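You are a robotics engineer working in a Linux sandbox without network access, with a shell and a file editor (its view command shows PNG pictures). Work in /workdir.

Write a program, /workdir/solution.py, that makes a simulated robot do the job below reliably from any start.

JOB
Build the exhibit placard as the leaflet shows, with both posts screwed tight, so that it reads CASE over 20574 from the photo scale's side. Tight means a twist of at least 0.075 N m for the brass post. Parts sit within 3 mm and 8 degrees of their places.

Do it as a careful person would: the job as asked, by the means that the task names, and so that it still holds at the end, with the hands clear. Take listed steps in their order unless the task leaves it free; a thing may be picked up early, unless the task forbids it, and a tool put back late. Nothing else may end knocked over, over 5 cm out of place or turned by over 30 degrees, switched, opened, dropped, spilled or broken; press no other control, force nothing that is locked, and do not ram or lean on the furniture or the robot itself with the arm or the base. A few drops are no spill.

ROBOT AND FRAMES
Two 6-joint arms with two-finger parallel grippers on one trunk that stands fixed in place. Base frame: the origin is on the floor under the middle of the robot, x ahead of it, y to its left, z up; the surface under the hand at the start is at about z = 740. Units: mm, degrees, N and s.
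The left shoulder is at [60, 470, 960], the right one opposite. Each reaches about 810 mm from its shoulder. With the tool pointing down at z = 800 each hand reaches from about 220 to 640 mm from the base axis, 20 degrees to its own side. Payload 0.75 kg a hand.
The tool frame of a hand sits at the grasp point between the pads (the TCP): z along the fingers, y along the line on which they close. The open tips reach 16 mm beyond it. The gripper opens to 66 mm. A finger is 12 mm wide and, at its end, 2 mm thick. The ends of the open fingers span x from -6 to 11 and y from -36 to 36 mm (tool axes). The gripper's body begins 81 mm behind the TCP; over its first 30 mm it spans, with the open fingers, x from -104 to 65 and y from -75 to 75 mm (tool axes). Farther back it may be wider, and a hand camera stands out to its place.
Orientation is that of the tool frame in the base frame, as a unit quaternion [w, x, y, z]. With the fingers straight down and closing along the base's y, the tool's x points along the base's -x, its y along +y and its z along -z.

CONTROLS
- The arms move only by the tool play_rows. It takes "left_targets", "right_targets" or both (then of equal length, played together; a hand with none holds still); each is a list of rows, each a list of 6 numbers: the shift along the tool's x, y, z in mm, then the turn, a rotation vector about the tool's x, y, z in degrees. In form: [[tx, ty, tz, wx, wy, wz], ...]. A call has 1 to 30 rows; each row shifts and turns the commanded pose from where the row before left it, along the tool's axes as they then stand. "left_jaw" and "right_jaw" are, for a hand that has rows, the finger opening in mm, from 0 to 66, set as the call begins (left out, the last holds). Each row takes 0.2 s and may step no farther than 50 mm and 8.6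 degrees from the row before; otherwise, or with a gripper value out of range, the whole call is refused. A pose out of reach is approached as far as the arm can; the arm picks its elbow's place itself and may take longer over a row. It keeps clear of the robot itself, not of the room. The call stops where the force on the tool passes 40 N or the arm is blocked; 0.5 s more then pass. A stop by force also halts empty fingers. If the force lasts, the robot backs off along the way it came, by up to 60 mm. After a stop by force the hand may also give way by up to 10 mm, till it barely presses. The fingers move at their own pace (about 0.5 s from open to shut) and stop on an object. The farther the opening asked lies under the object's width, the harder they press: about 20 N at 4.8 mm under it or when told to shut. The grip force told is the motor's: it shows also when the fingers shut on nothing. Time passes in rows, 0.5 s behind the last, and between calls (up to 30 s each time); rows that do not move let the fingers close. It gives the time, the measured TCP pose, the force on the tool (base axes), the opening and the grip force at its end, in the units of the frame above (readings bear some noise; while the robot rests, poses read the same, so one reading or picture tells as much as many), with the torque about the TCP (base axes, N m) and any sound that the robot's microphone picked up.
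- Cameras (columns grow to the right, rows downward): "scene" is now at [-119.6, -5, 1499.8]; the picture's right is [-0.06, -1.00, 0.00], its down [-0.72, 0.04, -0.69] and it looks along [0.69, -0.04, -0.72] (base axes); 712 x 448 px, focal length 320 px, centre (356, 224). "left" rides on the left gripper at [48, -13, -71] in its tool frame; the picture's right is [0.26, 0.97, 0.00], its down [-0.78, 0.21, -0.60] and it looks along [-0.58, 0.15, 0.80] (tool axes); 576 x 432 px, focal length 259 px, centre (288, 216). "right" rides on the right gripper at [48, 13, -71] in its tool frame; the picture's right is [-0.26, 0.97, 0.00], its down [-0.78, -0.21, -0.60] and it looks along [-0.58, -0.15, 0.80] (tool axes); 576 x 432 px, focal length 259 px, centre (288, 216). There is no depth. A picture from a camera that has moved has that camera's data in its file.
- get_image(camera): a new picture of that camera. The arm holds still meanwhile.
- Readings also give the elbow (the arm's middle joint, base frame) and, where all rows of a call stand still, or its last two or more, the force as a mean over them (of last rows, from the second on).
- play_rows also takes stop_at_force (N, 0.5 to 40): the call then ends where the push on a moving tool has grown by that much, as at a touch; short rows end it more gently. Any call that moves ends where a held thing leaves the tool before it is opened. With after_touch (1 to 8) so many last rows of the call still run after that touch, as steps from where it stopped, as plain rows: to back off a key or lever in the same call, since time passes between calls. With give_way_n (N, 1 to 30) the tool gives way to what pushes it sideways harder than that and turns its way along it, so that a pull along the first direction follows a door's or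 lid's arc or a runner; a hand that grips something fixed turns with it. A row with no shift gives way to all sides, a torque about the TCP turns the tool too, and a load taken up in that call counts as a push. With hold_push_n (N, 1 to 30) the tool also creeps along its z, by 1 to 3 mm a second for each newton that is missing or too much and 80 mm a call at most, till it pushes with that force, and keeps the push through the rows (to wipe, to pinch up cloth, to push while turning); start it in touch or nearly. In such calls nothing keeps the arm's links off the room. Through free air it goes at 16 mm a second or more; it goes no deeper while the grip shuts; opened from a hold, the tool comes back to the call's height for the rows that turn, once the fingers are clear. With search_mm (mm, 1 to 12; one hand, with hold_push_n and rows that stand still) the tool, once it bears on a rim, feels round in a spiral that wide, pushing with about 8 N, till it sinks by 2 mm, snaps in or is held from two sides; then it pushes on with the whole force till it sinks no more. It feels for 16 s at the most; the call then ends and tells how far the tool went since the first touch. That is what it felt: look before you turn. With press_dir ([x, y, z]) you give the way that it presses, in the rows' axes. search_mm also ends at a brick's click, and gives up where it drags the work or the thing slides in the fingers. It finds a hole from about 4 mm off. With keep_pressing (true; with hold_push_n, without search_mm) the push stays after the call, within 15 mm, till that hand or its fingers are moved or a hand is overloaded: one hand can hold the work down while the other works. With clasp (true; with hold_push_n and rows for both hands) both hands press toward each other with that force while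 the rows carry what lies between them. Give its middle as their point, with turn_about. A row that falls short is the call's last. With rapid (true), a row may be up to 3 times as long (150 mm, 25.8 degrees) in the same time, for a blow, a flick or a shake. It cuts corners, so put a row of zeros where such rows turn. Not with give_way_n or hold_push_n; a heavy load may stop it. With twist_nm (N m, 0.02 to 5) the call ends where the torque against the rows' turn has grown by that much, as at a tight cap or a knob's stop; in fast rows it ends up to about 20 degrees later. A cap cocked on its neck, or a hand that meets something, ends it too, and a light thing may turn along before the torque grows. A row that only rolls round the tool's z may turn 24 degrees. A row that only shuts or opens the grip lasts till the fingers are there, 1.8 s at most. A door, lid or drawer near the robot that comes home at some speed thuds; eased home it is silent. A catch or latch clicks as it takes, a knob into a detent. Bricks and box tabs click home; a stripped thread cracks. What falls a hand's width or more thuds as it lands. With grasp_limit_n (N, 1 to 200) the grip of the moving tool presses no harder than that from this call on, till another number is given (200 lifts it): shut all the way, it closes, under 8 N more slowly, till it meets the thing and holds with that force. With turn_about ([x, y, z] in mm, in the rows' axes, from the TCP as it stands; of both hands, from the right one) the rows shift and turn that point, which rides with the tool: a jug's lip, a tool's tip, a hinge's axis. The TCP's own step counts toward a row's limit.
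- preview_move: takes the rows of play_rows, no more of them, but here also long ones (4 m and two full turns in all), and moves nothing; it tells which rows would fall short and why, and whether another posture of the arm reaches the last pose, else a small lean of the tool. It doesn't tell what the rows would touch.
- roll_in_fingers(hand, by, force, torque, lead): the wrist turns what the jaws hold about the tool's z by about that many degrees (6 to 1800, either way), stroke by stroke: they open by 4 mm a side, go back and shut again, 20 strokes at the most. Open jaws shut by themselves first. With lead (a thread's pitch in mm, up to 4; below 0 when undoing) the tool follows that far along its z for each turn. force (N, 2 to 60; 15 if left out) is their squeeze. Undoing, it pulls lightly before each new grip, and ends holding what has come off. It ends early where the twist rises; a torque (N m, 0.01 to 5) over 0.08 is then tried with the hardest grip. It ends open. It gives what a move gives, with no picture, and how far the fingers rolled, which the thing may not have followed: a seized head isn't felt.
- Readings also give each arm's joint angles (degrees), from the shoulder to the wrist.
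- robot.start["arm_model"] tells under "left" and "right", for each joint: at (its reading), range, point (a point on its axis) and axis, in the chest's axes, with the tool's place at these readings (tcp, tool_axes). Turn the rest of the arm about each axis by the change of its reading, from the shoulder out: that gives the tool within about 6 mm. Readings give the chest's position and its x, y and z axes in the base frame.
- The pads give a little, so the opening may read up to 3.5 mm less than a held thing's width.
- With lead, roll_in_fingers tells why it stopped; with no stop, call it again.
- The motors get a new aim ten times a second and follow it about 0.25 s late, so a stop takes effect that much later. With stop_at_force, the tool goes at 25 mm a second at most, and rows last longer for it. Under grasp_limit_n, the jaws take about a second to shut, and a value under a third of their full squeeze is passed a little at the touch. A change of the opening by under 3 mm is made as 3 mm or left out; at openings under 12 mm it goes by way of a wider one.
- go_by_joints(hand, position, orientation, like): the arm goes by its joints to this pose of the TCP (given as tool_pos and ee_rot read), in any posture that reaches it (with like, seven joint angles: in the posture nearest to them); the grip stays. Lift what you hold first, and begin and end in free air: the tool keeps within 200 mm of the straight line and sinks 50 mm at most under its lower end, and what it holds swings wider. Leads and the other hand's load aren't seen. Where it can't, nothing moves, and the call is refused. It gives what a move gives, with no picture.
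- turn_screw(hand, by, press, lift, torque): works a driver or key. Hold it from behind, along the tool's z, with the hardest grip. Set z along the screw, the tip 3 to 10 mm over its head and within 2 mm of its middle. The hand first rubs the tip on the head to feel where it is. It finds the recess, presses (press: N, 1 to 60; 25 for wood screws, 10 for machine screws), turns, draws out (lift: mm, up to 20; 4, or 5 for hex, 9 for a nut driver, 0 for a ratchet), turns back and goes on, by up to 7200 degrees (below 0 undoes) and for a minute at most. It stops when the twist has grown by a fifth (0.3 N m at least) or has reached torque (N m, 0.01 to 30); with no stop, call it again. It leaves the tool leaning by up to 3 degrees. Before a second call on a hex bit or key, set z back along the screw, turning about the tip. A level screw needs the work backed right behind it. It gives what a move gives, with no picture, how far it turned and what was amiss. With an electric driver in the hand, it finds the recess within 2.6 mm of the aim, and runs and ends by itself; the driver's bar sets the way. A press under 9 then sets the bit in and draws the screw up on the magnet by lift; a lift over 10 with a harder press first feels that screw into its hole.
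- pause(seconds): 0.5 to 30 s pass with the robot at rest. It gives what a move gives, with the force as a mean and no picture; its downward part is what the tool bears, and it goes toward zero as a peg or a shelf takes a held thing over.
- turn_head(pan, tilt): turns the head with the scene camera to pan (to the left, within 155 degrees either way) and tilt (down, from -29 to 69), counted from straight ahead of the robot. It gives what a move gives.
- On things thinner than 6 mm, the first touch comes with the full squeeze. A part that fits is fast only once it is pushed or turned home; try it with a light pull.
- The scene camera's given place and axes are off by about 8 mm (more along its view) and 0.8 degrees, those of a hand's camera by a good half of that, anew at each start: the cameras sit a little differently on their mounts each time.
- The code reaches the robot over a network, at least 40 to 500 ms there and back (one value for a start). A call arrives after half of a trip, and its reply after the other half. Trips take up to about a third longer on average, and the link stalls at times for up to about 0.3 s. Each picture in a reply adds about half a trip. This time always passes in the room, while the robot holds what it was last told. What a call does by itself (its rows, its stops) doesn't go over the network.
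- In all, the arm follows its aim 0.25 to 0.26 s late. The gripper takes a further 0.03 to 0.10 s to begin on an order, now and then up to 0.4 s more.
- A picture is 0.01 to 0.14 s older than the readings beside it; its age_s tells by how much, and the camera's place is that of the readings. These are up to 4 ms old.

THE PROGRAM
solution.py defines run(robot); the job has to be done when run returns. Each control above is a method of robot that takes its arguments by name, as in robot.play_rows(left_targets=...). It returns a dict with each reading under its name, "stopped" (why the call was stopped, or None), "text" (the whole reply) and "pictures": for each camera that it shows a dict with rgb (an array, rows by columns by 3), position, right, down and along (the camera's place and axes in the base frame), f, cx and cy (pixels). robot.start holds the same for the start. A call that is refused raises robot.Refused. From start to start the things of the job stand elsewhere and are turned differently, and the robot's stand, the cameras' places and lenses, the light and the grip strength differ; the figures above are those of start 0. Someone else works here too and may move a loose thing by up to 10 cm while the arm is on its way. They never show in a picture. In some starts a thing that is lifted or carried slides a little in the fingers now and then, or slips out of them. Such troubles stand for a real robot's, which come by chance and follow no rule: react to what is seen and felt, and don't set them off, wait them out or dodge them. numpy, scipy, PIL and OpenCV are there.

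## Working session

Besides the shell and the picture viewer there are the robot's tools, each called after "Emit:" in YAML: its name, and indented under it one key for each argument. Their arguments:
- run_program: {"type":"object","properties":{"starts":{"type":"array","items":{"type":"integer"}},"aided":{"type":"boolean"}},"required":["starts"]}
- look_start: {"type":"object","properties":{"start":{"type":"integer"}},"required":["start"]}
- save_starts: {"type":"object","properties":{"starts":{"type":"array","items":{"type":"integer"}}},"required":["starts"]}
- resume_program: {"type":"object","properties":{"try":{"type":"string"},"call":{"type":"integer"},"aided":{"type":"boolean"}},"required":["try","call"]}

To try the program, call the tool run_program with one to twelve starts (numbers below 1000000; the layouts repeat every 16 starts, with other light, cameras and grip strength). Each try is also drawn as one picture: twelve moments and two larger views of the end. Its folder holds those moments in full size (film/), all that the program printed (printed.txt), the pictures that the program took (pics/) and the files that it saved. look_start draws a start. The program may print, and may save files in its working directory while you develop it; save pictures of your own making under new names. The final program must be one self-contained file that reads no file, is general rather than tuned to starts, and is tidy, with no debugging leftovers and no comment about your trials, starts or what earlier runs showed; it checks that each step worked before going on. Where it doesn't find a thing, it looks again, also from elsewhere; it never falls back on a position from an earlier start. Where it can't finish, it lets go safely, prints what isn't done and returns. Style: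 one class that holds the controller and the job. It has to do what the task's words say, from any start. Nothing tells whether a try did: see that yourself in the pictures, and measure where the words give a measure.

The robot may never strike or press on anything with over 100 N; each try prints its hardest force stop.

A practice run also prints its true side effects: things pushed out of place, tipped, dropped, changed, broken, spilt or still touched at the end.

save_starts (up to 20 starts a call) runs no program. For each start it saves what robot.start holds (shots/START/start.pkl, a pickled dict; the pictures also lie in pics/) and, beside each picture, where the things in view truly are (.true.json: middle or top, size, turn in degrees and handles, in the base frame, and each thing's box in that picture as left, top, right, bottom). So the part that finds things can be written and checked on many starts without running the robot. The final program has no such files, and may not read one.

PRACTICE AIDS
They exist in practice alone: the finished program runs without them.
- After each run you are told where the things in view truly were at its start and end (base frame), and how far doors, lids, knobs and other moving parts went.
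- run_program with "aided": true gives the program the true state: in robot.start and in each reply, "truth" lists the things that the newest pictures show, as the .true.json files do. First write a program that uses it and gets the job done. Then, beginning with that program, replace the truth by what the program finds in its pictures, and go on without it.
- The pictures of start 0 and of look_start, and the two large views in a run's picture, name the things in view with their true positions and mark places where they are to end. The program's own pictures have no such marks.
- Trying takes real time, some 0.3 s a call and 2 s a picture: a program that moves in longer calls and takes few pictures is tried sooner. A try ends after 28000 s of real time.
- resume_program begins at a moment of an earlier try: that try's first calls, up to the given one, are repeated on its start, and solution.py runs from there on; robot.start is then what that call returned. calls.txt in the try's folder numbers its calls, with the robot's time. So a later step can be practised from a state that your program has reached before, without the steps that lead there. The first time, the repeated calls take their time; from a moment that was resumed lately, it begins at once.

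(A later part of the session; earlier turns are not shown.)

```bash
cd /workdir && cat src/c_pictures.py src/d_state.py
```

```text
# ---------------------------------------------------------------- pictures

def pixels(view, points):
    """Where points given in the camera's frame lie in its picture."""
    return points[..., :2] / np.maximum(points[..., 2:], 1e-3) * view.f + view.centre


def sample(image, uv):
    flat = uv.reshape(len(uv), -1, 2).astype(np.float32)
    values = cv2.remap(image, flat[..., 0], flat[..., 1], cv2.INTER_LINEAR, borderMode=cv2.BORDER_REPLICATE)
    return values.reshape(uv.shape[:-1] + image.shape[2:])


def look_up(image, uv):
    """The nearest pixels' values; places beyond the picture read as its border."""
    rows, columns = image.shape[:2]
    return image[np.clip(uv[..., 1] + .5, 0, rows - 1).astype(int), np.clip(uv[..., 0] + .5, 0, columns - 1).astype(int)]


def project(view, T, edges):
    """Edges of a part posed at T from the camera: points, pixels, outward normals, and which show."""
    sight = unit(inv(T)[..., None, :3, 3] - edges[:, :3])
    first = ((sight * edges[:, 6:9]).sum(-1) > .03) | ~edges[:, 6:9].any(1)
    second = (sight * edges[:, 9:12]).sum(-1) > .03
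    out = unit(np.cross(edges[:, 3:6], sight)) * np.where(first, 1., -1.)[..., None]
    points = apply(T, edges[:, :3] + edges[:, 13:] * out)
    normals = unit((out @ np.swapaxes(T[..., :3, :3], -1, -2))[..., :2])
    uv = pixels(view, points)
    return points, uv, normals, (first != second) & (points[..., 2] > 15) & look_up(view.free, uv)


def edge_slopes(view, T, points, normals):
    """How far each edge point moves along its normal for a small twist of the part."""
    push = np.c_[normals, -(normals * points[:, :2]).sum(1) / points[:, 2]] * view.f / points[:, 2:]
    return np.c_[push @ T[:3, :3], RAD * np.cross(points - T[:3, 3], push) @ T[:3, :3]]


def find_edges(view, uv, normals, tints, reach):
    """The offset of the best edge along each normal, and how far it can be trusted."""
    steps = np.arange(-reach - 2.5, reach + 2.6, .5)
    along = np.c_[-normals[:, 1], normals[:, 0]]
    places = (uv[:, None, None] + steps[:, None, None] * normals[:, None, None]
              + np.array([-1., 0, 1])[:, None] * along[:, None, None])
    colours = sample(view.image, places).mean(2)
    level = np.einsum("nsc,nc->ns", np.log(colours + 10), TINTS[tints])
    drop = level[:, 3:-7] - level[:, 7:-3]
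    peak = (drop >= level[:, 2:-8] - level[:, 6:-4]) & (drop > level[:, 4:-6] - level[:, 8:-2])
    merit = peak * np.minimum(drop, .25 + .15 * drop) * np.exp(-.5 * (steps[5:-5] / reach) ** 2)
    each, best = np.arange(len(uv)), merit.argmax(1)
    around = colours[each[:, None], best[:, None] + np.arange(11)]
    profile = np.einsum("nsc,nc->ns", around, around[:, 2] - around[:, 8])
    slope = profile[:, :-4] - profile[:, 4:]
    top = slope[:, 1:-1].argmax(1) + 1
    a, b, c = (slope[each, top + k] for k in (-1, 0, 1))
    offset = steps[best + top + 2] + np.clip(.25 * (a - c) / np.minimum(a - 2 * b + c, -1e-6), -.5, .5)
    strength = merit[each, best]
    return offset, (strength > .05) * np.minimum(strength / .2, 1)


def edge_maps(view, tint, spread):
    """For eight directions, how near each pixel is to an edge of that tint that faces that way."""
    if (tint, spread) not in view.maps:
        level = np.log(cv2.GaussianBlur(view.image, (0, 0), view.blur) + 10) @ TINTS[tint]
        gx, gy = (-cv2.Sobel(level, cv2.CV_32F, *order) / 8 for order in ((1, 0), (0, 1)))
        size = np.hypot(gx, gy) + 1e-6
        strength = np.clip((size - .015) / .05, 0, 1) * view.free
        disc = cv2.getStructuringElement(cv2.MORPH_ELLIPSE, (spread | 1, spread | 1))
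        layers = []
        for angle in np.arange(8) * np.pi / 4:
            facing = np.clip(((gx * np.cos(angle) + gy * np.sin(angle)) / size - .75) / .15, 0, 1)
            layer = cv2.dilate((255 * strength * facing).astype(np.uint8), disc)
            layers.append(cv2.GaussianBlur(layer, (0, 0), spread / 2.5))
        view.maps[tint, spread] = np.array(layers)
    return view.maps[tint, spread]


def edge_support(view, T, edges, spread):
    """For each pose, the share of the part's edges that the picture bears out."""
    _, uv, normals, shown = project(view, T, edges)
    rows, columns = view.free.shape
    u, v = np.clip(uv[..., 0] + .5, 0, columns - 1).astype(int), np.clip(uv[..., 1] + .5, 0, rows - 1).astype(int)
    way = np.round(np.arctan2(normals[..., 1], normals[..., 0]) * 4 / np.pi).astype(int) % 8
    support = np.zeros(u.shape)
    for tint in np.unique(edges[:, 12]).astype(int):
        k = edges[:, 12] == tint
        support[:, k] = edge_maps(view, tint, spread)[way[:, k], v[:, k], u[:, k]] / 255
    count = shown.sum(1)
    return (support * shown).sum(1) / (.7 * count + .3 * count.max() + 1)


def search(view, T, edges, cover, rng, count=1500):
    """The likeliest twists of a part from T, best first, within the given covariance."""
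    edges = edges[rng.permutation(len(edges))[:140]]
    root = np.linalg.cholesky(cover + 1e-6 * np.eye(6))
    guesses, scatter = rng.normal(size=(count, 6)) * 1.25, .45
    for spread in (9, 6, 6, 3, 3):
        merit = edge_support(view, T @ twist(guesses @ root.T), edges, spread) - .006 * norm(guesses) ** 2
        best = guesses[np.argsort(-merit)[:20]]
        guesses = np.vstack([best, np.repeat(best, 20, 0) + rng.normal(size=(400, 6)) * scatter
                             * rng.uniform(.2, 1, (400, 1))])
        scatter *= .6
    return best @ root.T


def fit_edges(view, T, edges, cover, start, reaches):
    """Draws a part's edges onto the picture's, starting at a twist from the expected pose T."""
    prior, change = np.linalg.inv(cover + 1e-6 * np.eye(6)), np.array(start, float)
    for reach in reaches:
        now = T @ twist(change)
        points, uv, normals, shown = project(view, now, edges)
        if shown.sum() < 10:
            return None
        offset, trust = find_edges(view, uv[shown], normals[shown], edges[shown, 12].astype(int), reach)
        slopes = edge_slopes(view, now, points[shown], normals[shown])
        slopes[:, :3] = slopes[:, :3] @ twist(change)[:3, :3].T
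        wanted = offset + slopes @ change
        for share in (.7, .45, .3, .25):
            miss = wanted - slopes @ change
            weights = trust / (1 + (miss / (share * max(reach, 3))) ** 2) ** 2 / (.4 + shown.sum() / 250)
            weight = slopes.T @ (slopes * weights[:, None])
            pull = slopes.T @ (weights * wanted)
            change = np.linalg.solve(weight + prior, pull)
    agrees = (trust > 0) & (abs(wanted - slopes @ change) < 1.2)
    return Record(change=change, weight=weight, pull=pull, share=agrees.mean(), count=agrees.sum(),
                  surprise=change @ prior @ change, uv=uv[shown], agrees=agrees)


def finger_mask(view, mount, gap):
    """Which pixels of a hand camera's picture look past its own fingers."""
    free = np.ones(view.free.shape, np.uint8)
    for side in (-1, 1):
        corners = np.vstack([FINGER_CORNERS, FINGER_KNUCKLE])
        uv = pixels(view, apply(inv(mount), (corners + Y * gap / 2) * [1, side, 1]))
        far = [uv[1] + (uv[3] - uv[1]) * 4, uv[0] + (uv[2] - uv[0]) * 8]
        for hull in (uv[:4], uv[3:]):
            cv2.fillConvexPoly(free, cv2.convexHull(np.vstack([hull, far]).clip(-9000, 9000).astype(np.int32)), 0)
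    return cv2.erode(free, np.ones((7, 7), np.uint8)) > 0


# ---------------------------------------------------------------- the controller and the job

Setback = RuntimeError


class PlacardBuilder:
    """Keeps one joint estimate of the arms, cameras and parts, and builds the placard with it."""

    def __init__(self, robot):
        self.robot, self.reading = robot, robot.start
        self.rng = np.random.default_rng(0)
        self.cover = np.zeros((0, 0))
        self.links, self.parts, self.arms = [], [], {}
        self.furniture, self.blocks = [ROOM], []
        self.scene = self.new_link(np.eye(4), [5, 5, 9, .6, .6, .6])
        for hand in HANDS:
            shoulder = shift(*np.round(self.reading["chest position"]) + [60, 470 * SIDE[hand], 0])
            tool = self.read_tool(hand)
            given = inv(tool) @ self.given_camera(self.reading["pictures"][hand])
            self.arms[hand] = Record(
                hand=hand, shoulder=shoulder, command=tool, synced=False, held=None,
                q=inverse(inv(shoulder) @ tool), trim=np.zeros(6), way=np.zeros(6), gap=OPEN, force=np.zeros(3),
                stand=self.new_link(shift(z=-4) @ shoulder, [4, 4, 4, .6, .6, .6]),
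                zero=self.new_link(np.zeros(6), [.8, .8, .8, 2.6, 2.2, 2.2]),
                play=self.new_link(np.eye(4), [.8, .8, .8, .25, .25, .25]),
                mount=self.new_link(given, [3.5, 3.5, 7, .45, .45, .45]))

    # ------------------------------------------------------------ the estimate

    def new_link(self, value, sigmas):
        """Adds six unknowns to the estimate: a pose, or the zero errors of an arm's joints."""
        first = len(self.cover)
        link = Record(value=value, slot=slice(first, first + 6), sigmas=np.array(sigmas, float))
        self.cover = np.pad(self.cover, (0, 6))
        self.cover[link.slot, link.slot] = np.diag(link.sigmas ** 2)
        self.links.append(link)
        return link

    def loosen(self, link, sigmas, keep=1.):
        """Makes a link less certain; `keep` is the share of its old error that remains."""
        self.cover[link.slot] *= keep
        self.cover[:, link.slot] *= keep
        self.cover[link.slot, link.slot] += np.diag(np.square(sigmas)) if np.ndim(sigmas) == 1 else sigmas

    def through(self, start, link):
        """Extends a pose, with its slopes in the unknowns, by one link."""
        T, slopes = start[0] @ link.value, start[1].copy()
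        slopes[:, link.slot] += adjoint(T)
        return T, slopes

    def locate(self, thing):
        """The world pose of an arm's tool, a part or the world (None), with its slopes."""
        if thing is None:
            return np.eye(4), np.zeros((6, len(self.cover)))
        if not hasattr(thing, "hand"):
            return self.through(self.locate(thing.parent), thing.link)
        stand, slopes = self.through(self.locate(None), thing.stand)
        q = thing.q + thing.zero.value
        tool = stand @ forward(q)
        slopes[:, thing.zero.slot] = adjoint(tool) @ joint_slopes(q)
        return self.through((tool, slopes), thing.play)

    def where(self, thing):
        return self.locate(thing)[0]

    def camera(self, view):
        if view.arm:
            return self.through(self.locate(view.arm), view.arm.mount)
        return self.through((view.given, self.locate(None)[1]), self.scene)

    @staticmethod
    def relative(frame, thing):
        """A located thing's pose from a located frame, with the slopes of a twist of the thing."""
        return inv(frame[0]) @ thing[0], adjoint(inv(thing[0])) @ (thing[1] - frame[1])

    def learn(self, slopes, weight, pull, floor):
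        """Takes in a measured twist, given by its normal equations, with `floor` as its least covariance."""
        spread = self.cover @ slopes.T
        gain = spread @ np.linalg.inv(np.eye(6) + weight @ (slopes @ spread + floor))
        change = gain @ pull
        self.cover -= gain @ weight @ spread.T
        self.cover = (self.cover + self.cover.T) / 2
        for link in self.links:
            step = change[link.slot]
            link.value = link.value + step if link.value.ndim == 1 else link.value @ twist(step)

    def new_part(self, kind, T, sigmas):
        part = Record(kind=kind, shape=SHAPES[kind], parent=None, link=self.new_link(T, sigmas),
                      glyph=None, placed=False, strayed=False, number=len(self.parts))
        self.parts.append(part)
        return part

    def attach(self, part, parent, T, sigmas):
        """From now on the part rides with `parent`, at about T from it."""
        part.parent, part.link.value = parent, T
        self.loosen(part.link, sigmas, keep=0)

    # ------------------------------------------------------------ readings

    def read_tool(self, hand):
        w, x, y, z = self.reading[hand + "_ee_rot"]
        return pose(Rotation.from_quat([x, y, z, w]).as_matrix(), self.reading[hand + "_tool_pos"])

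    @staticmethod
    def given_camera(picture):
        axes = np.array([picture["right"], picture["down"], picture["along"]]).T
        return pose(Rotation.from_matrix(axes).as_matrix(), picture["position"])

    def read_joints(self, arm):
        """The joint angles that fit both the rounded joint readings and the tool reading."""
        flip = -SIDE[arm.hand]
        q = np.delete(self.reading[arm.hand + "_joint angles"], 2) * [flip, 1, 1, flip, 1, flip]
        slopes, miss = joint_slopes(q), untwist(inv(arm.shoulder @ forward(q)) @ self.read_tool(arm.hand))
        return q + np.linalg.solve(slopes.T @ slopes + 2.5 * np.eye(6), slopes.T @ miss)

    def note_joints(self, arm):
        """Takes in the readings. What was known of the joints' play fades as they move or take load."""
        q, force = self.read_joints(arm), np.array(self.reading[arm.hand + "_force"])
        keep = np.exp(-norm(q - arm.q) / 40 - max(norm(force - arm.force) - 3, 0) / 80)
        arm.play.value = twist(keep * untwist(arm.play.value))
        self.loosen(arm.play, arm.play.sigmas * np.sqrt(1 - keep ** 2), keep)
        for link in (arm.stand, arm.zero):
            self.loosen(link, link.sigmas * .02 * np.sqrt(1 - keep))
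        arm.q, arm.force = q, force

    def call(self, control, **arguments):
        self.reading = getattr(self.robot, control)(**arguments)
        for hand, arm in self.arms.items():
            self.note_joints(arm)
            arm.gap = self.reading[hand + "_finger_gap"]
        return self.reading

    # ------------------------------------------------------------ seeing

    def picture(self, arm=None):
        """A new picture from that arm's camera, or from the scene camera."""
        name = arm.hand if arm else "scene"
        picture = self.robot.get_image(camera=name)["pictures"][name]
        view = Record(arm=arm, image=np.asarray(picture["rgb"], np.float32), f=picture["f"], maps={},
                      centre=np.array([picture["cx"], picture["cy"]]) - .5, given=self.given_camera(picture),
                      blur=1.1 if arm else .7)
        view.free = np.pad(np.ones(np.array(view.image.shape[:2]) - 8, bool), 4)
        if arm:
            view.inside = view.free.copy()
            view.free &= finger_mask(view, arm.mount.value, arm.gap)
            arm.view = view
        return view

    def arm_solid(self, arm):
        """Boxes round an arm's gripper and forearm as it stands."""
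        elbow = arm.stand.value @ link_frames(arm.q + arm.zero.value)[2]
        gripper = joined([finger_boxes(arm.gap), palm_boxes(arm.hand)])
        return joined([moved(self.where(arm), gripper), moved(elbow, FOREARM_BOX)])

    def part_solids(self, but=()):
        return joined(moved(self.where(part), part.shape.solid) for part in self.parts
                      if not any(part is other for other in but))

    def screened(self, view, part, eyes, points):
        """For each eye, which points of a part lie behind another part or the other arm."""
        holder = [part.parent] if hasattr(part.parent, "kind") else []
        screens = joined([self.part_solids(but=[part] + holder)]
                         + [self.arm_solid(arm) for arm in self.arms.values() if arm is not view.arm])
        seat = joined([moved(self.where(other), other.shape.solid) for other in holder] + self.blocks)
        return [hidden(eye, points, screens, 1.5) | hidden(eye, points, seat, -.3) for eye in eyes]

    def match(self, view, T, edges, cover):
        """The best fit of edges that are expected at T from the camera, or None."""
        points, _, normals, shown = project(view, T, edges)
        if shown.sum() < 12:
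            return None
        slopes = edge_slopes(view, T, points[shown], normals[shown])
        doubt = np.sqrt(np.percentile(np.einsum("ni,ij,nj->n", slopes, cover, slopes), 85))
        fits = [fit_edges(view, T, edges, cover, np.zeros(6), (6, 4, 3, 2))]
        if doubt > 2 or not fits[0] or fits[0].share < .7:
            starts = search(view, T, edges, cover, self.rng, 3000 if doubt > 8 else 800)
            fits += [fit_edges(view, T, edges, cover, start, (4, 3, 2, 2)) for start in starts[[0, 3, 9]]]
        fits = [fit for fit in fits if fit and fit.count >= 12]
        most = max([fit.count for fit in fits], default=1)
        return max(fits, key=lambda fit: fit.share + .3 * fit.count / most - .004 * fit.surprise, default=None)

    def track(self, view, part, need=.55, stray=None):
        """Measures a part in a picture. True if it is there, False if not, None if out of sight.

        `stray` is the covariance of a sudden shift that the part may have had since it was last seen.
        """
        camera, located = self.camera(view), self.locate(part)
        T, slopes = self.relative(camera, located)
        edges = part.shape.edges
        edges = edges[~self.screened(view, part, [camera[0][:3, 3]], apply(located[0], edges[:, :3]))[0]]
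        if project(view, T, edges)[3].sum() < 20:
            return None
        sight = np.r_[inv(T)[:3, 3], 0, 0, 0] * part.shape.depth_doubt
        floor = np.diag([.15, .15, .15, .1, .1, .1]) ** 2 * max(1, norm(T[:3, 3]) / 200) ** 2 + np.outer(sight, sight)
        cover = slopes @ self.cover @ slopes.T + floor
        fit = self.match(view, T, edges, cover)
        if fit and (fit.share < need or fit.surprise > 45):
            fit = None
        if stray is not None and (not fit or fit.share < .93):
            wide = self.match(view, T, edges, cover + stray)
            if wide and wide.share >= need + .05 and (not fit or wide.share > fit.share + .07):
                self.loosen(part.link, stray)
                fit, part.strayed = wide, True
        if fit:
            self.learn(slopes, fit.weight, fit.pull, floor)
        return bool(fit)

    def find_fingers(self, arm):
        """Finds the camera's true place on the gripper from the outline of the fingers."""
        view = self.picture(arm)
        view.free = view.inside
        T, slopes = self.relative(self.camera(view), self.locate(arm))
        fit = self.match(view, T, finger_edges(arm.gap), slopes @ self.cover @ slopes.T + .01 * np.eye(6))
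        found = fit is not None and fit.share > .7
        if found:
            self.learn(slopes, fit.weight, fit.pull, .05 ** 2 * np.eye(6))
        return found
```

```bash
cd /workdir && cat src/e_motion.py src/f_travel.py src/g_plan.py src/h_handle.py
```

```text
    # ------------------------------------------------------------ moving

    def joints_for(self, arm, T):
        """The joint readings at which the tool truly stands at T."""
        return inverse(inv(arm.stand.value) @ T @ inv(arm.play.value)) - arm.zero.value

    def tool_at(self, arm, q):
        return arm.stand.value @ forward(q + arm.zero.value) @ arm.play.value

    def command(self, arm, targets, jaw=None, **options):
        """Plays commanded poses as rows. True if the arm went through with them."""
        rows, last = [], arm.command
        for target in targets:
            step = untwist(inv(last) @ target)
            count = int(max(norm(step[:3]) / 48, norm(step[3:]) / 8.3)) + 1
            for following in between(last, target, np.arange(1, count + 1) / count):
                rows.append(untwist(inv(last) @ following).tolist())
                last = following
        if jaw is not None:
            options[arm.hand + "_jaw"] = float(jaw)
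        for chunk in np.array_split(rows, (len(rows) + 29) // 30):
            reply = self.call("play_rows", **{arm.hand + "_targets": chunk.tolist()}, **options)
            if reply["stopped"] or "out of reach" in reply["text"]:
                arm.command, arm.way = self.read_tool(arm.hand), np.zeros(6)
                arm.synced = "now the measured one" in reply["text"]
                return False
        arm.command = last
        return True

    def sync(self, arm):
        """Makes the robot's command known, by a short move up. The tool must be in free air."""
        if arm.synced:
            return
        T = self.within_reach(arm, shift(z=10) @ self.read_tool(arm.hand))
        x, y, z, w = Rotation.from_matrix(T[:3, :3]).as_quat()
        try:
            self.call("go_by_joints", hand=arm.hand, position=T[:3, 3].tolist(), orientation=[w, x, y, z],
                      like=self.reading[arm.hand + "_joint angles"])
        except self.robot.Refused:
            return
        arm.synced = not self.reading["stopped"]
        arm.command = T if arm.synced else self.read_tool(arm.hand)

    def follow(self, arm, path, jaw=None, rest=1, free=True, **options):
        """Leads the joints through the readings in `path`, making up for their sag and friction."""
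        targets, last = [], arm.q
        for q in path:
            moves = abs(q - last) > [.03, .08, .1, .15, .15, .15]
            arm.way, last = np.where(moves, np.sign(q - last), arm.way), np.where(moves, q, last)
            sag, friction = joint_give(q)
            targets.append(arm.shoulder @ forward(last + arm.way * friction - sag - arm.trim))
        done = self.command(arm, targets + targets[-1:] * rest, jaw, **options)
        if done and free:
            arm.trim = np.clip(arm.trim + (arm.q - last) * [.9, .9, .9, .6, .6, .8], -TRIM_LIMIT, TRIM_LIMIT)
        return done

    def line(self, arm, T, step=12., **options):
        """Moves the tool straight to T."""
        now = self.where(arm)
        change = untwist(inv(now) @ T)
        count = int(max(norm(change[:3]) / step, norm(change[3:]) * 4 / step)) + 1
        return self.follow(arm, self.joints_for(arm, between(now, T, np.arange(1, count + 1) / count)), **options)

    def settle(self, arm, T, point=PAD, within=.5, tries=4):
        """Corrects the tool till a point of it lies where T would have it. Gives what is left."""
        for remaining in range(tries, -1, -1):
            error = inv(T) @ self.where(arm)
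            miss = T[:3, :3] @ (apply(error, point) - point)
            left = max(norm(miss * [1, 1, .4]), norm(untwist(error)[3:]) * 1.2)
            if left < within or not remaining:
                return left
            self.line(arm, T)

    def set_jaw(self, arm, gap, rows=3, **options):
        self.command(arm, [arm.command] * rows, gap, **options)

    # ------------------------------------------------------------ free ways

    def obstacles(self, arms, but=None):
        """The room, the given arms and all parts but one, as boxes."""
        return joined(self.furniture + self.blocks + [self.part_solids(but=[but])] + [self.arm_solid(arm) for arm in arms])

    def room(self, arm, q, gap, solid=None, enough=40.):
        """The arm's clearance for each of the joint readings q: from the solid, or loaded from all."""
        own = [finger_boxes(gap), palm_boxes(arm.hand)]
        if solid is None:
            solid = self.obstacles([self.other(arm)], but=arm.held)
            own += [moved(arm.held.link.value, arm.held.shape.solid)] if arm.held else []
        frames, halves = joined(own)
        links = link_frames(q + arm.zero.value)
        frames = np.concatenate([(links[-1] @ arm.play.value)[:, None] @ frames, links[2][:, None] @ FOREARM_BOX[0]], 1)
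        return clearance(arm.stand.value @ frames, np.vstack([halves, FOREARM_BOX[1]]), solid, enough)

    def other(self, arm):
        return self.arms[OTHER[arm.hand]]

    def within_reach(self, arm, T, limit=594.):
        """The pose T, drawn toward the shoulder if the arm would be stretched there."""
        wrist = T[:3, 3] - WRIST * T[:3, 2] - arm.stand.value[:3, 3]
        excess = norm(wrist[:2]) - np.sqrt(max(limit ** 2 - wrist[2] ** 2, 0))
        return shift(*-unit(wrist[:2]) * max(excess, 0)) @ T

    @staticmethod
    def eased(corners, pace=1.):
        """Joint readings, one for each row, that start and stop gently at each corner."""
        path = []
        for a, b in zip(corners, corners[1:]):
            step = untwist(inv(forward(a)) @ forward(b))
            size = max(norm(step[:3]) / 26, norm(step[3:]) / 5, abs(b - a).max() / 5.5) / pace
            if size > .02:
                count = int(size) + 2
                path.append(a + np.outer(1 - np.cos(np.arange(1, count + 1) * np.pi / count), b - a) / 2)
        return np.vstack(path) if path else corners[-1][None]

    def travel(self, arm, T, jaw=None, pace=1.):
        """Takes the tool to T on a way that keeps clear of everything known."""
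        self.sync(arm)
        gap = max(arm.gap, jaw or 0)
        ends = arm.q, self.joints_for(arm, T)
        near = self.room(arm, np.array(ends), gap)

        def raised(q, height, back=0.):
            tool = shift(z=height) @ self.tool_at(arm, q)
            inward = unit(arm.stand.value[:2, 3] - tool[:2, 3])
            q = self.joints_for(arm, self.within_reach(arm, shift(*inward * back) @ tool))
            return np.clip(q, *JOINT_RANGE)

        lifts = ((0, 0), (45, 0), (90, 0), (150, 0), (210, 0), (90, 90), (180, 120), (270, 120))
        options = sorted(itertools.product(lifts, repeat=2), key=lambda pair: np.sum(pair))
        best = None
        for first, last in options:
            corners = [ends[0], raised(ends[0], *first) if first[0] else ends[0],
                       raised(ends[1], *last) if last[0] else ends[1], ends[1]]
            path = self.eased(corners, .8)
            places = self.tool_at(arm, np.vstack([ends[0], path]))[:, :3, 3]
            gone = np.cumsum(norm(np.diff(places, axis=0)))
            wanted = np.minimum(np.minimum(near[0] + .15 * gone, near[1] + .15 * (gone[-1] - gone)) - 2, 26)
            spare = (self.room(arm, path, gap, enough=28.) - wanted).min()
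            if best is None or spare > best[0]:
                best = spare, corners
            if spare >= 0:
                break
        if best[0] < -18:
            raise Setback("no free way for the %s arm" % arm.hand)
        if not self.follow(arm, self.eased(best[1], pace), jaw, rest=2):
            raise Setback("the %s arm was stopped on its way" % arm.hand)

    def park(self, arm):
        """Draws an arm back to its own side, out of the other's way and the scene camera's view."""
        rest = shift(300, 520 * SIDE[arm.hand], 1030) @ DOWN
        if norm(self.where(arm)[:3, 3] - rest[:3, 3]) > 60:
            self.travel(arm, rest, OPEN)

    # ------------------------------------------------------------ looking

    def viewpoint(self, arm, point, parts, distance, elevation=(35, 85), azimuth=(-180, 180), count=900):
        """A tool pose from which that arm's camera sees most of the parts round a point, and its merit."""
        draw = self.rng.uniform
        aim = turn(X, -draw(8, 24, count)) @ turn(Y, draw(-12, 12, count))
        cameras = (shift(*point) @ turn(Z, draw(*azimuth, count)) @ turn(Y, 90 - draw(*elevation, count))
                   @ shift(z=draw(*distance, count)) @ DOWN @ turn(Z, draw(-180, 180, count)) @ aim)
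        tools = cameras @ inv(arm.mount.value)
        q = self.joints_for(arm, tools)
        effort = abs(q - arm.q) @ [.012, .012, .012, .006, .008, .005] + np.maximum(tilt(tools @ DOWN) - 45, 0) / 30
        fit = np.flatnonzero(joint_room(q) > 4)
        fit = fit[np.argsort(effort[fit])[:120]]
        fit = fit[self.room(arm, q[fit], OPEN, enough=26.) > 24][:36]
        lens = Record(f=arm.view.f, centre=arm.view.centre, free=arm.view.inside, arm=arm)
        lens.free = cv2.erode((finger_mask(lens, arm.mount.value, OPEN) & lens.free).astype(np.uint8),
                              np.ones((21, 21), np.uint8)) > 0
        merit = -effort[fit]
        for part in parts:
            T = self.where(part)
            few = part.shape.edges[self.rng.permutation(len(part.shape.edges))[:160]]
            covered = self.screened(lens, part, cameras[fit, :3, 3], apply(T, few[:, :3]))
            for i, camera in enumerate(cameras[fit]):
                points, _, normals, shown = project(lens, inv(camera) @ T, few)
                shown &= ~covered[i]
                slopes = edge_slopes(lens, inv(camera) @ T, points[shown], normals[shown]) * [1, 1, 1, .7, .7, .7]
                merit[i] += np.linalg.slogdet(np.eye(6) + slopes.T @ slopes / 8)[1] / 2 + 2 * shown.mean()
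        return (tools[fit[merit.argmax()]], merit.max()) if len(fit) else (None, -np.inf)

    def look(self, arms, point, parts, distance, **angles):
        """Takes a picture of the parts with the best placed of the given empty hands."""
        choices = [(*self.viewpoint(arm, point, parts, distance, **angles), arm) for arm in arms]
        T, _, arm = max(choices, key=lambda choice: choice[1])
        if T is None:
            return None
        self.travel(arm, T, OPEN)
        return self.picture(arm)

    # ------------------------------------------------------------ choosing grips

    def pose_costs(self, arm, tools, gap, solid):
        """How awkward each tool pose is; infinite where it is out of reach or has no room."""
        q = self.joints_for(arm, tools)
        costs = 2 * np.maximum(1 - joint_room(q) / 12, 0) ** 2 + (tilt(tools @ DOWN) / 45) ** 2
        fit = (joint_room(q) > 0) & (tilt(tools @ DOWN) < 66)
        free = self.room(arm, q[fit], gap, solid, enough=10.)
        costs[fit] += np.where(free > 1, 2 * (1 - free / 10) ** 2, np.inf)
        return np.where(fit, costs, np.inf)

    def slack(self, part):
        """Poses at which a part may be gripped, as the jaws will square it up, with costs and extra openings."""
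        T = self.where(part)
        if part.kind == "post":
            spins = np.arange(0, 360, 15)
            return T @ turn(Z, spins), 0 * spins, 0 * spins
        if part.kind in TILES:
            angles = np.array([0, -13, 13, -26, 26])
            turned = shift(*T[:3, 3]) @ turn(Z, angles) @ pose(T[:3, :3])
            return turned, (angles / 16) ** 2, abs(angles) * .6
        angles, pad = np.array([0, -6, 6, -12, 12]), apply(part.shape.grips[0].poses[0], PAD)[2]
        return T @ shift(z=pad) @ turn(X, angles) @ shift(z=-pad), (angles / 7) ** 2, abs(angles) * .3

    def holds(self, part, families, goals, rise):
        """Every arm's every grip on a part, with the best way to take it and the best goal for it."""
        starts, start_costs, extra = self.slack(part)
        takers = [arm for arm in self.arms.values() if arm is not part.parent]
        around = self.obstacles([], but=part)
        at_start = self.obstacles([arm for arm in self.arms.values() if arm is part.parent], but=part)
        found = []
        for arm, family in itertools.product(takers, families):
            take = np.array([self.pose_costs(arm, start @ family.poses, min(family.width + SPREAD + more, OPEN), at_start)
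                             for start, more in zip(starts, extra)]) + start_costs[:, None] + family.costs
            give = np.maximum(*[self.pose_costs(arm, shift(z=up) @ goals[:, None] @ family.poses,
                                                family.width + RELEASE, around) for up in (0, rise)]) + family.costs
            for i, grip in enumerate(family.poses):
                first = take[:, i].argmin()
                found.append(Record(arm=arm, grip=grip, width=family.width, take=take[first, i], give=give[:, i].min(),
                                    opening=min(family.width + SPREAD + extra[first], OPEN), station=None,
                                    approach=inv(self.where(part)) @ starts[first] @ grip, goal=give[:, i].argmin()))
        return found

    def stations(self, part):
        """Poses in which a part could stand on a free piece of the table for a moment."""
        draw, count = self.rng.uniform, 3000
        poses = shift(draw(235, 600, count), draw(-420, 520, count), TABLE) @ turn(Z, draw(-180, 180, count))
        frames, halves = part.shape.solid
        free = clearance(poses[:, None] @ frames, halves, joined(self.blocks + [self.part_solids(but=[part])]))
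        foot = apply(poses, np.outer(np.linspace(-1, 1, 9), halves[0, 0] * X))
        return poses[(free > 22) & self.bare(foot).all(1)][:400]

    def plan(self, part, goals, rise):
        """The hold for a part's next move: to one of the goals, or else to a station on the way there."""
        holds = self.holds(part, part.shape.grips, goals, rise)
        best = min(holds, key=lambda hold: hold.take + hold.give)
        least = best.take + best.give
        if part.kind == "post":
            return best if np.isfinite(least) else self.plan_passing(part, goals)
        if least < RELAY + 1:
            return best
        stations, around = self.stations(part), self.obstacles([], but=part)
        firsts, seconds = (sorted(holds, key=key)[:12] for key in (lambda hold: hold.take, lambda hold: hold.give))
        onward = np.min([hold.give + self.pose_costs(hold.arm, stations @ hold.grip, hold.width + SPREAD, around)
                         for hold in seconds], 0).clip(0, 50)
        for hold in firsts if len(stations) else []:
            costs = RELAY + hold.take + onward + self.pose_costs(hold.arm, stations @ hold.grip,
                                                                 hold.width + RELEASE, around)
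            if costs.min() < least:
                best, least = Record(**{**vars(hold), "station": stations[costs.argmin()]}), costs.min()
        if not np.isfinite(least):
            raise Setback("no grip on the %s can be reached" % part.kind)
        return best

    def plan_passing(self, post, goals):
        """A hold on a post's top, and the place in the air where the other hand can take it over."""
        hold = min(self.holds(post, [PASSING_GRIPS], goals, 0), key=lambda hold: hold.take)
        if not np.isfinite(hold.take) or post.parent in self.arms.values():
            raise Setback("no grip on the post can be reached")
        hold.station = shift(330, 0, TABLE + 130) @ turn(Z, -70 * SIDE[hold.arm.hand])
        return hold

    # ------------------------------------------------------------ handling

    def sight(self, arm, part):
        """Measures a part that the hand is about to take."""
        if self.track(self.picture(arm), part, .5, NUDGED) is False:
            raise Setback("the %s is not where it was" % part.kind)

    def in_hand(self, arm, sigmas):
        """The covariance of a held part for errors given in the tool's axes, about the pads."""
        carry = adjoint(inv(arm.held.link.value) @ shift(*PAD))
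        return carry @ np.diag(np.square(sigmas)) @ carry.T

    def check_hold(self, arm, *others):
        """Measures how a part sits in the fingers, and with the same picture the other parts."""
        part = arm.held
        if arm.gap < 6:
            raise Setback("the %s has slipped out" % part.kind)
        view = self.picture(arm)
        for other in others:
            if self.track(view, other, stray=NUDGED) is False:
                raise Setback("the %s is not where it was" % other.kind)
        self.loosen(part.link, self.in_hand(arm, [.25, .05, .25, .05, .3, .05]))
        self.track(view, part, .5, self.in_hand(arm, [6, .3, 7, .4, 8, .4]))

    def pick(self, part, hold):
        arm, giver = hold.arm, part.parent if hasattr(part.parent, "hand") else None
        if not giver:
            self.park(self.other(arm))
        self.travel(arm, self.where(part) @ hold.approach @ shift(z=-65), hold.opening)
        self.sight(arm, part)
        self.line(arm, self.where(part) @ hold.approach @ shift(z=-24))
        self.sight(arm, part)
        self.line(arm, self.where(part) @ hold.approach, step=8)
        self.settle(arm, self.where(part) @ hold.approach, within=1.2, tries=2)
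        error = untwist(shift(*-PAD) @ inv(self.where(arm)) @ self.where(part) @ hold.approach @ shift(*PAD))
        squared = norm(untwist(inv(hold.grip) @ hold.approach)[3:]) * (part.kind != "post")
        self.set_jaw(arm, 0, 5)
        if abs(arm.gap - hold.width + 1) > 4:
            raise Setback("the grip on the %s failed" % part.kind)
        arm.held, arm.width = part, hold.width
        self.attach(part, arm, shift(*PAD) @ twist(error * [1, 0, 1, 0, 1, 0]) @ shift(*-PAD) @ inv(hold.grip), [0] * 6)
        self.loosen(part.link, self.in_hand(arm, np.array([1, .4, .8, .6, 1, .4]) + squared * np.array([.1, 0, .05, .3, .1, .05])))
        if giver:
            self.let_go(giver)
        else:
            lift = shift(z=45 if part.kind == "post" else 28) @ self.where(arm)
            self.line(arm, self.within_reach(arm, lift, 600), step=6)
        self.check_hold(arm)

    def let_go(self, arm, parent=None):
        """Opens the jaws a little and draws them back. What they held is left with `parent`."""
        part, arm.held = arm.held, None
        if part.parent is arm:
            self.attach(part, parent, inv(self.where(parent)) @ self.where(part), [1, 1, 1, 1.5, 1.5, 1.5])
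        arm.way = np.zeros(6)
        self.follow(arm, [arm.q], free=False)
        self.set_jaw(arm, arm.width + RELEASE, 4)
        self.line(arm, self.within_reach(arm, self.where(arm) @ shift(z=-50), 600), step=8)

    def over(self, arm, seat, height, aim=(0, 0)):
        """The tool pose that has the held part at a height over its seat."""
        return self.where(seat.parent) @ shift(*aim, height) @ seat.T @ inv(arm.held.link.value)

    def offset(self, part, seat):
        """How far a part is from its seat, in the axes of what carries that."""
        error = inv(self.where(seat.parent)) @ self.where(part)
        return untwist(pose(error[:3, :3] @ seat.T[:3, :3].T, error[:3, 3] - seat.T[:3, 3]))

    def lower(self, arm, seat, aim=(0, 0), step=4.):
        """Lowers the held part step by step till it is borne. Gives its height over the seat."""
        wanted = height = self.offset(arm.held, seat)[2]
        while height - wanted < 4 and height > -8:
            wanted -= step
            if not self.line(arm, self.over(arm, seat, wanted, aim), step=3, free=False):
                break
            height = self.offset(arm.held, seat)[2]
        return self.offset(arm.held, seat)[2]

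    def rests_at(self, part, seat, height):
        """Takes in that a part rests at that height over its seat."""
        _, slopes = self.relative(self.locate(seat.parent), self.locate(part))
        weight = np.diag([0, 0, 1 / .2 ** 2, 0, 0, 0])
        self.learn(slopes, weight, weight[2] * (height - self.offset(part, seat)[2]), np.zeros((6, 6)))

    def peck(self, arm, seat, aim):
        """Brings the held part down on its seat from just above. Gives the height at which it is borne."""
        self.line(arm, self.over(arm, seat, seat.depth + 10, aim))
        self.check_hold(arm, seat.parent)
        self.settle(arm, self.over(arm, seat, seat.depth + 3.5, aim), arm.held.link.value[:3, 3], within=.6)
        self.lower(arm, seat, aim)
        self.check_hold(arm, seat.parent)
        return self.offset(arm.held, seat)[2]

    def set_down(self, arm, T):
        """Stands the held part on the table."""
        seat = Record(parent=None, T=T)
        self.travel(arm, self.over(arm, seat, 20))
        self.check_hold(arm)
        self.line(arm, self.over(arm, seat, 6))
        self.line(arm, self.over(arm, seat, -3), step=3, free=False)
        part = arm.held
        self.let_go(arm)
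        now = self.where(part)
        self.attach(part, None, shift(*now[:2, 3], TABLE) @ turn(Z, heading(now)), [2, 2, .2, .1, .1, 3])

    def fetch(self, part, seat):
        """Gets a part into a hand that can bring it to its seat, and turns the seat to suit."""
        for _ in range(4):
            goals = self.where(seat.parent) @ seat.T @ part.shape.spins
            hold = self.plan(part, goals, seat.depth + 12)
            self.pick(part, hold)
            if hold.station is None:
                seat.T = seat.T @ part.shape.spins[hold.goal]
                return hold.arm
            if part.kind == "post":
                self.travel(hold.arm, hold.station @ inv(part.link.value))
                self.check_hold(hold.arm)
            else:
                self.set_down(hold.arm, hold.station)
        raise Setback("the %s can't be brought within reach" % part.kind)

    def bare(self, points):
        return (points[..., 0] > 245) & (points[..., 0] < 610)
```

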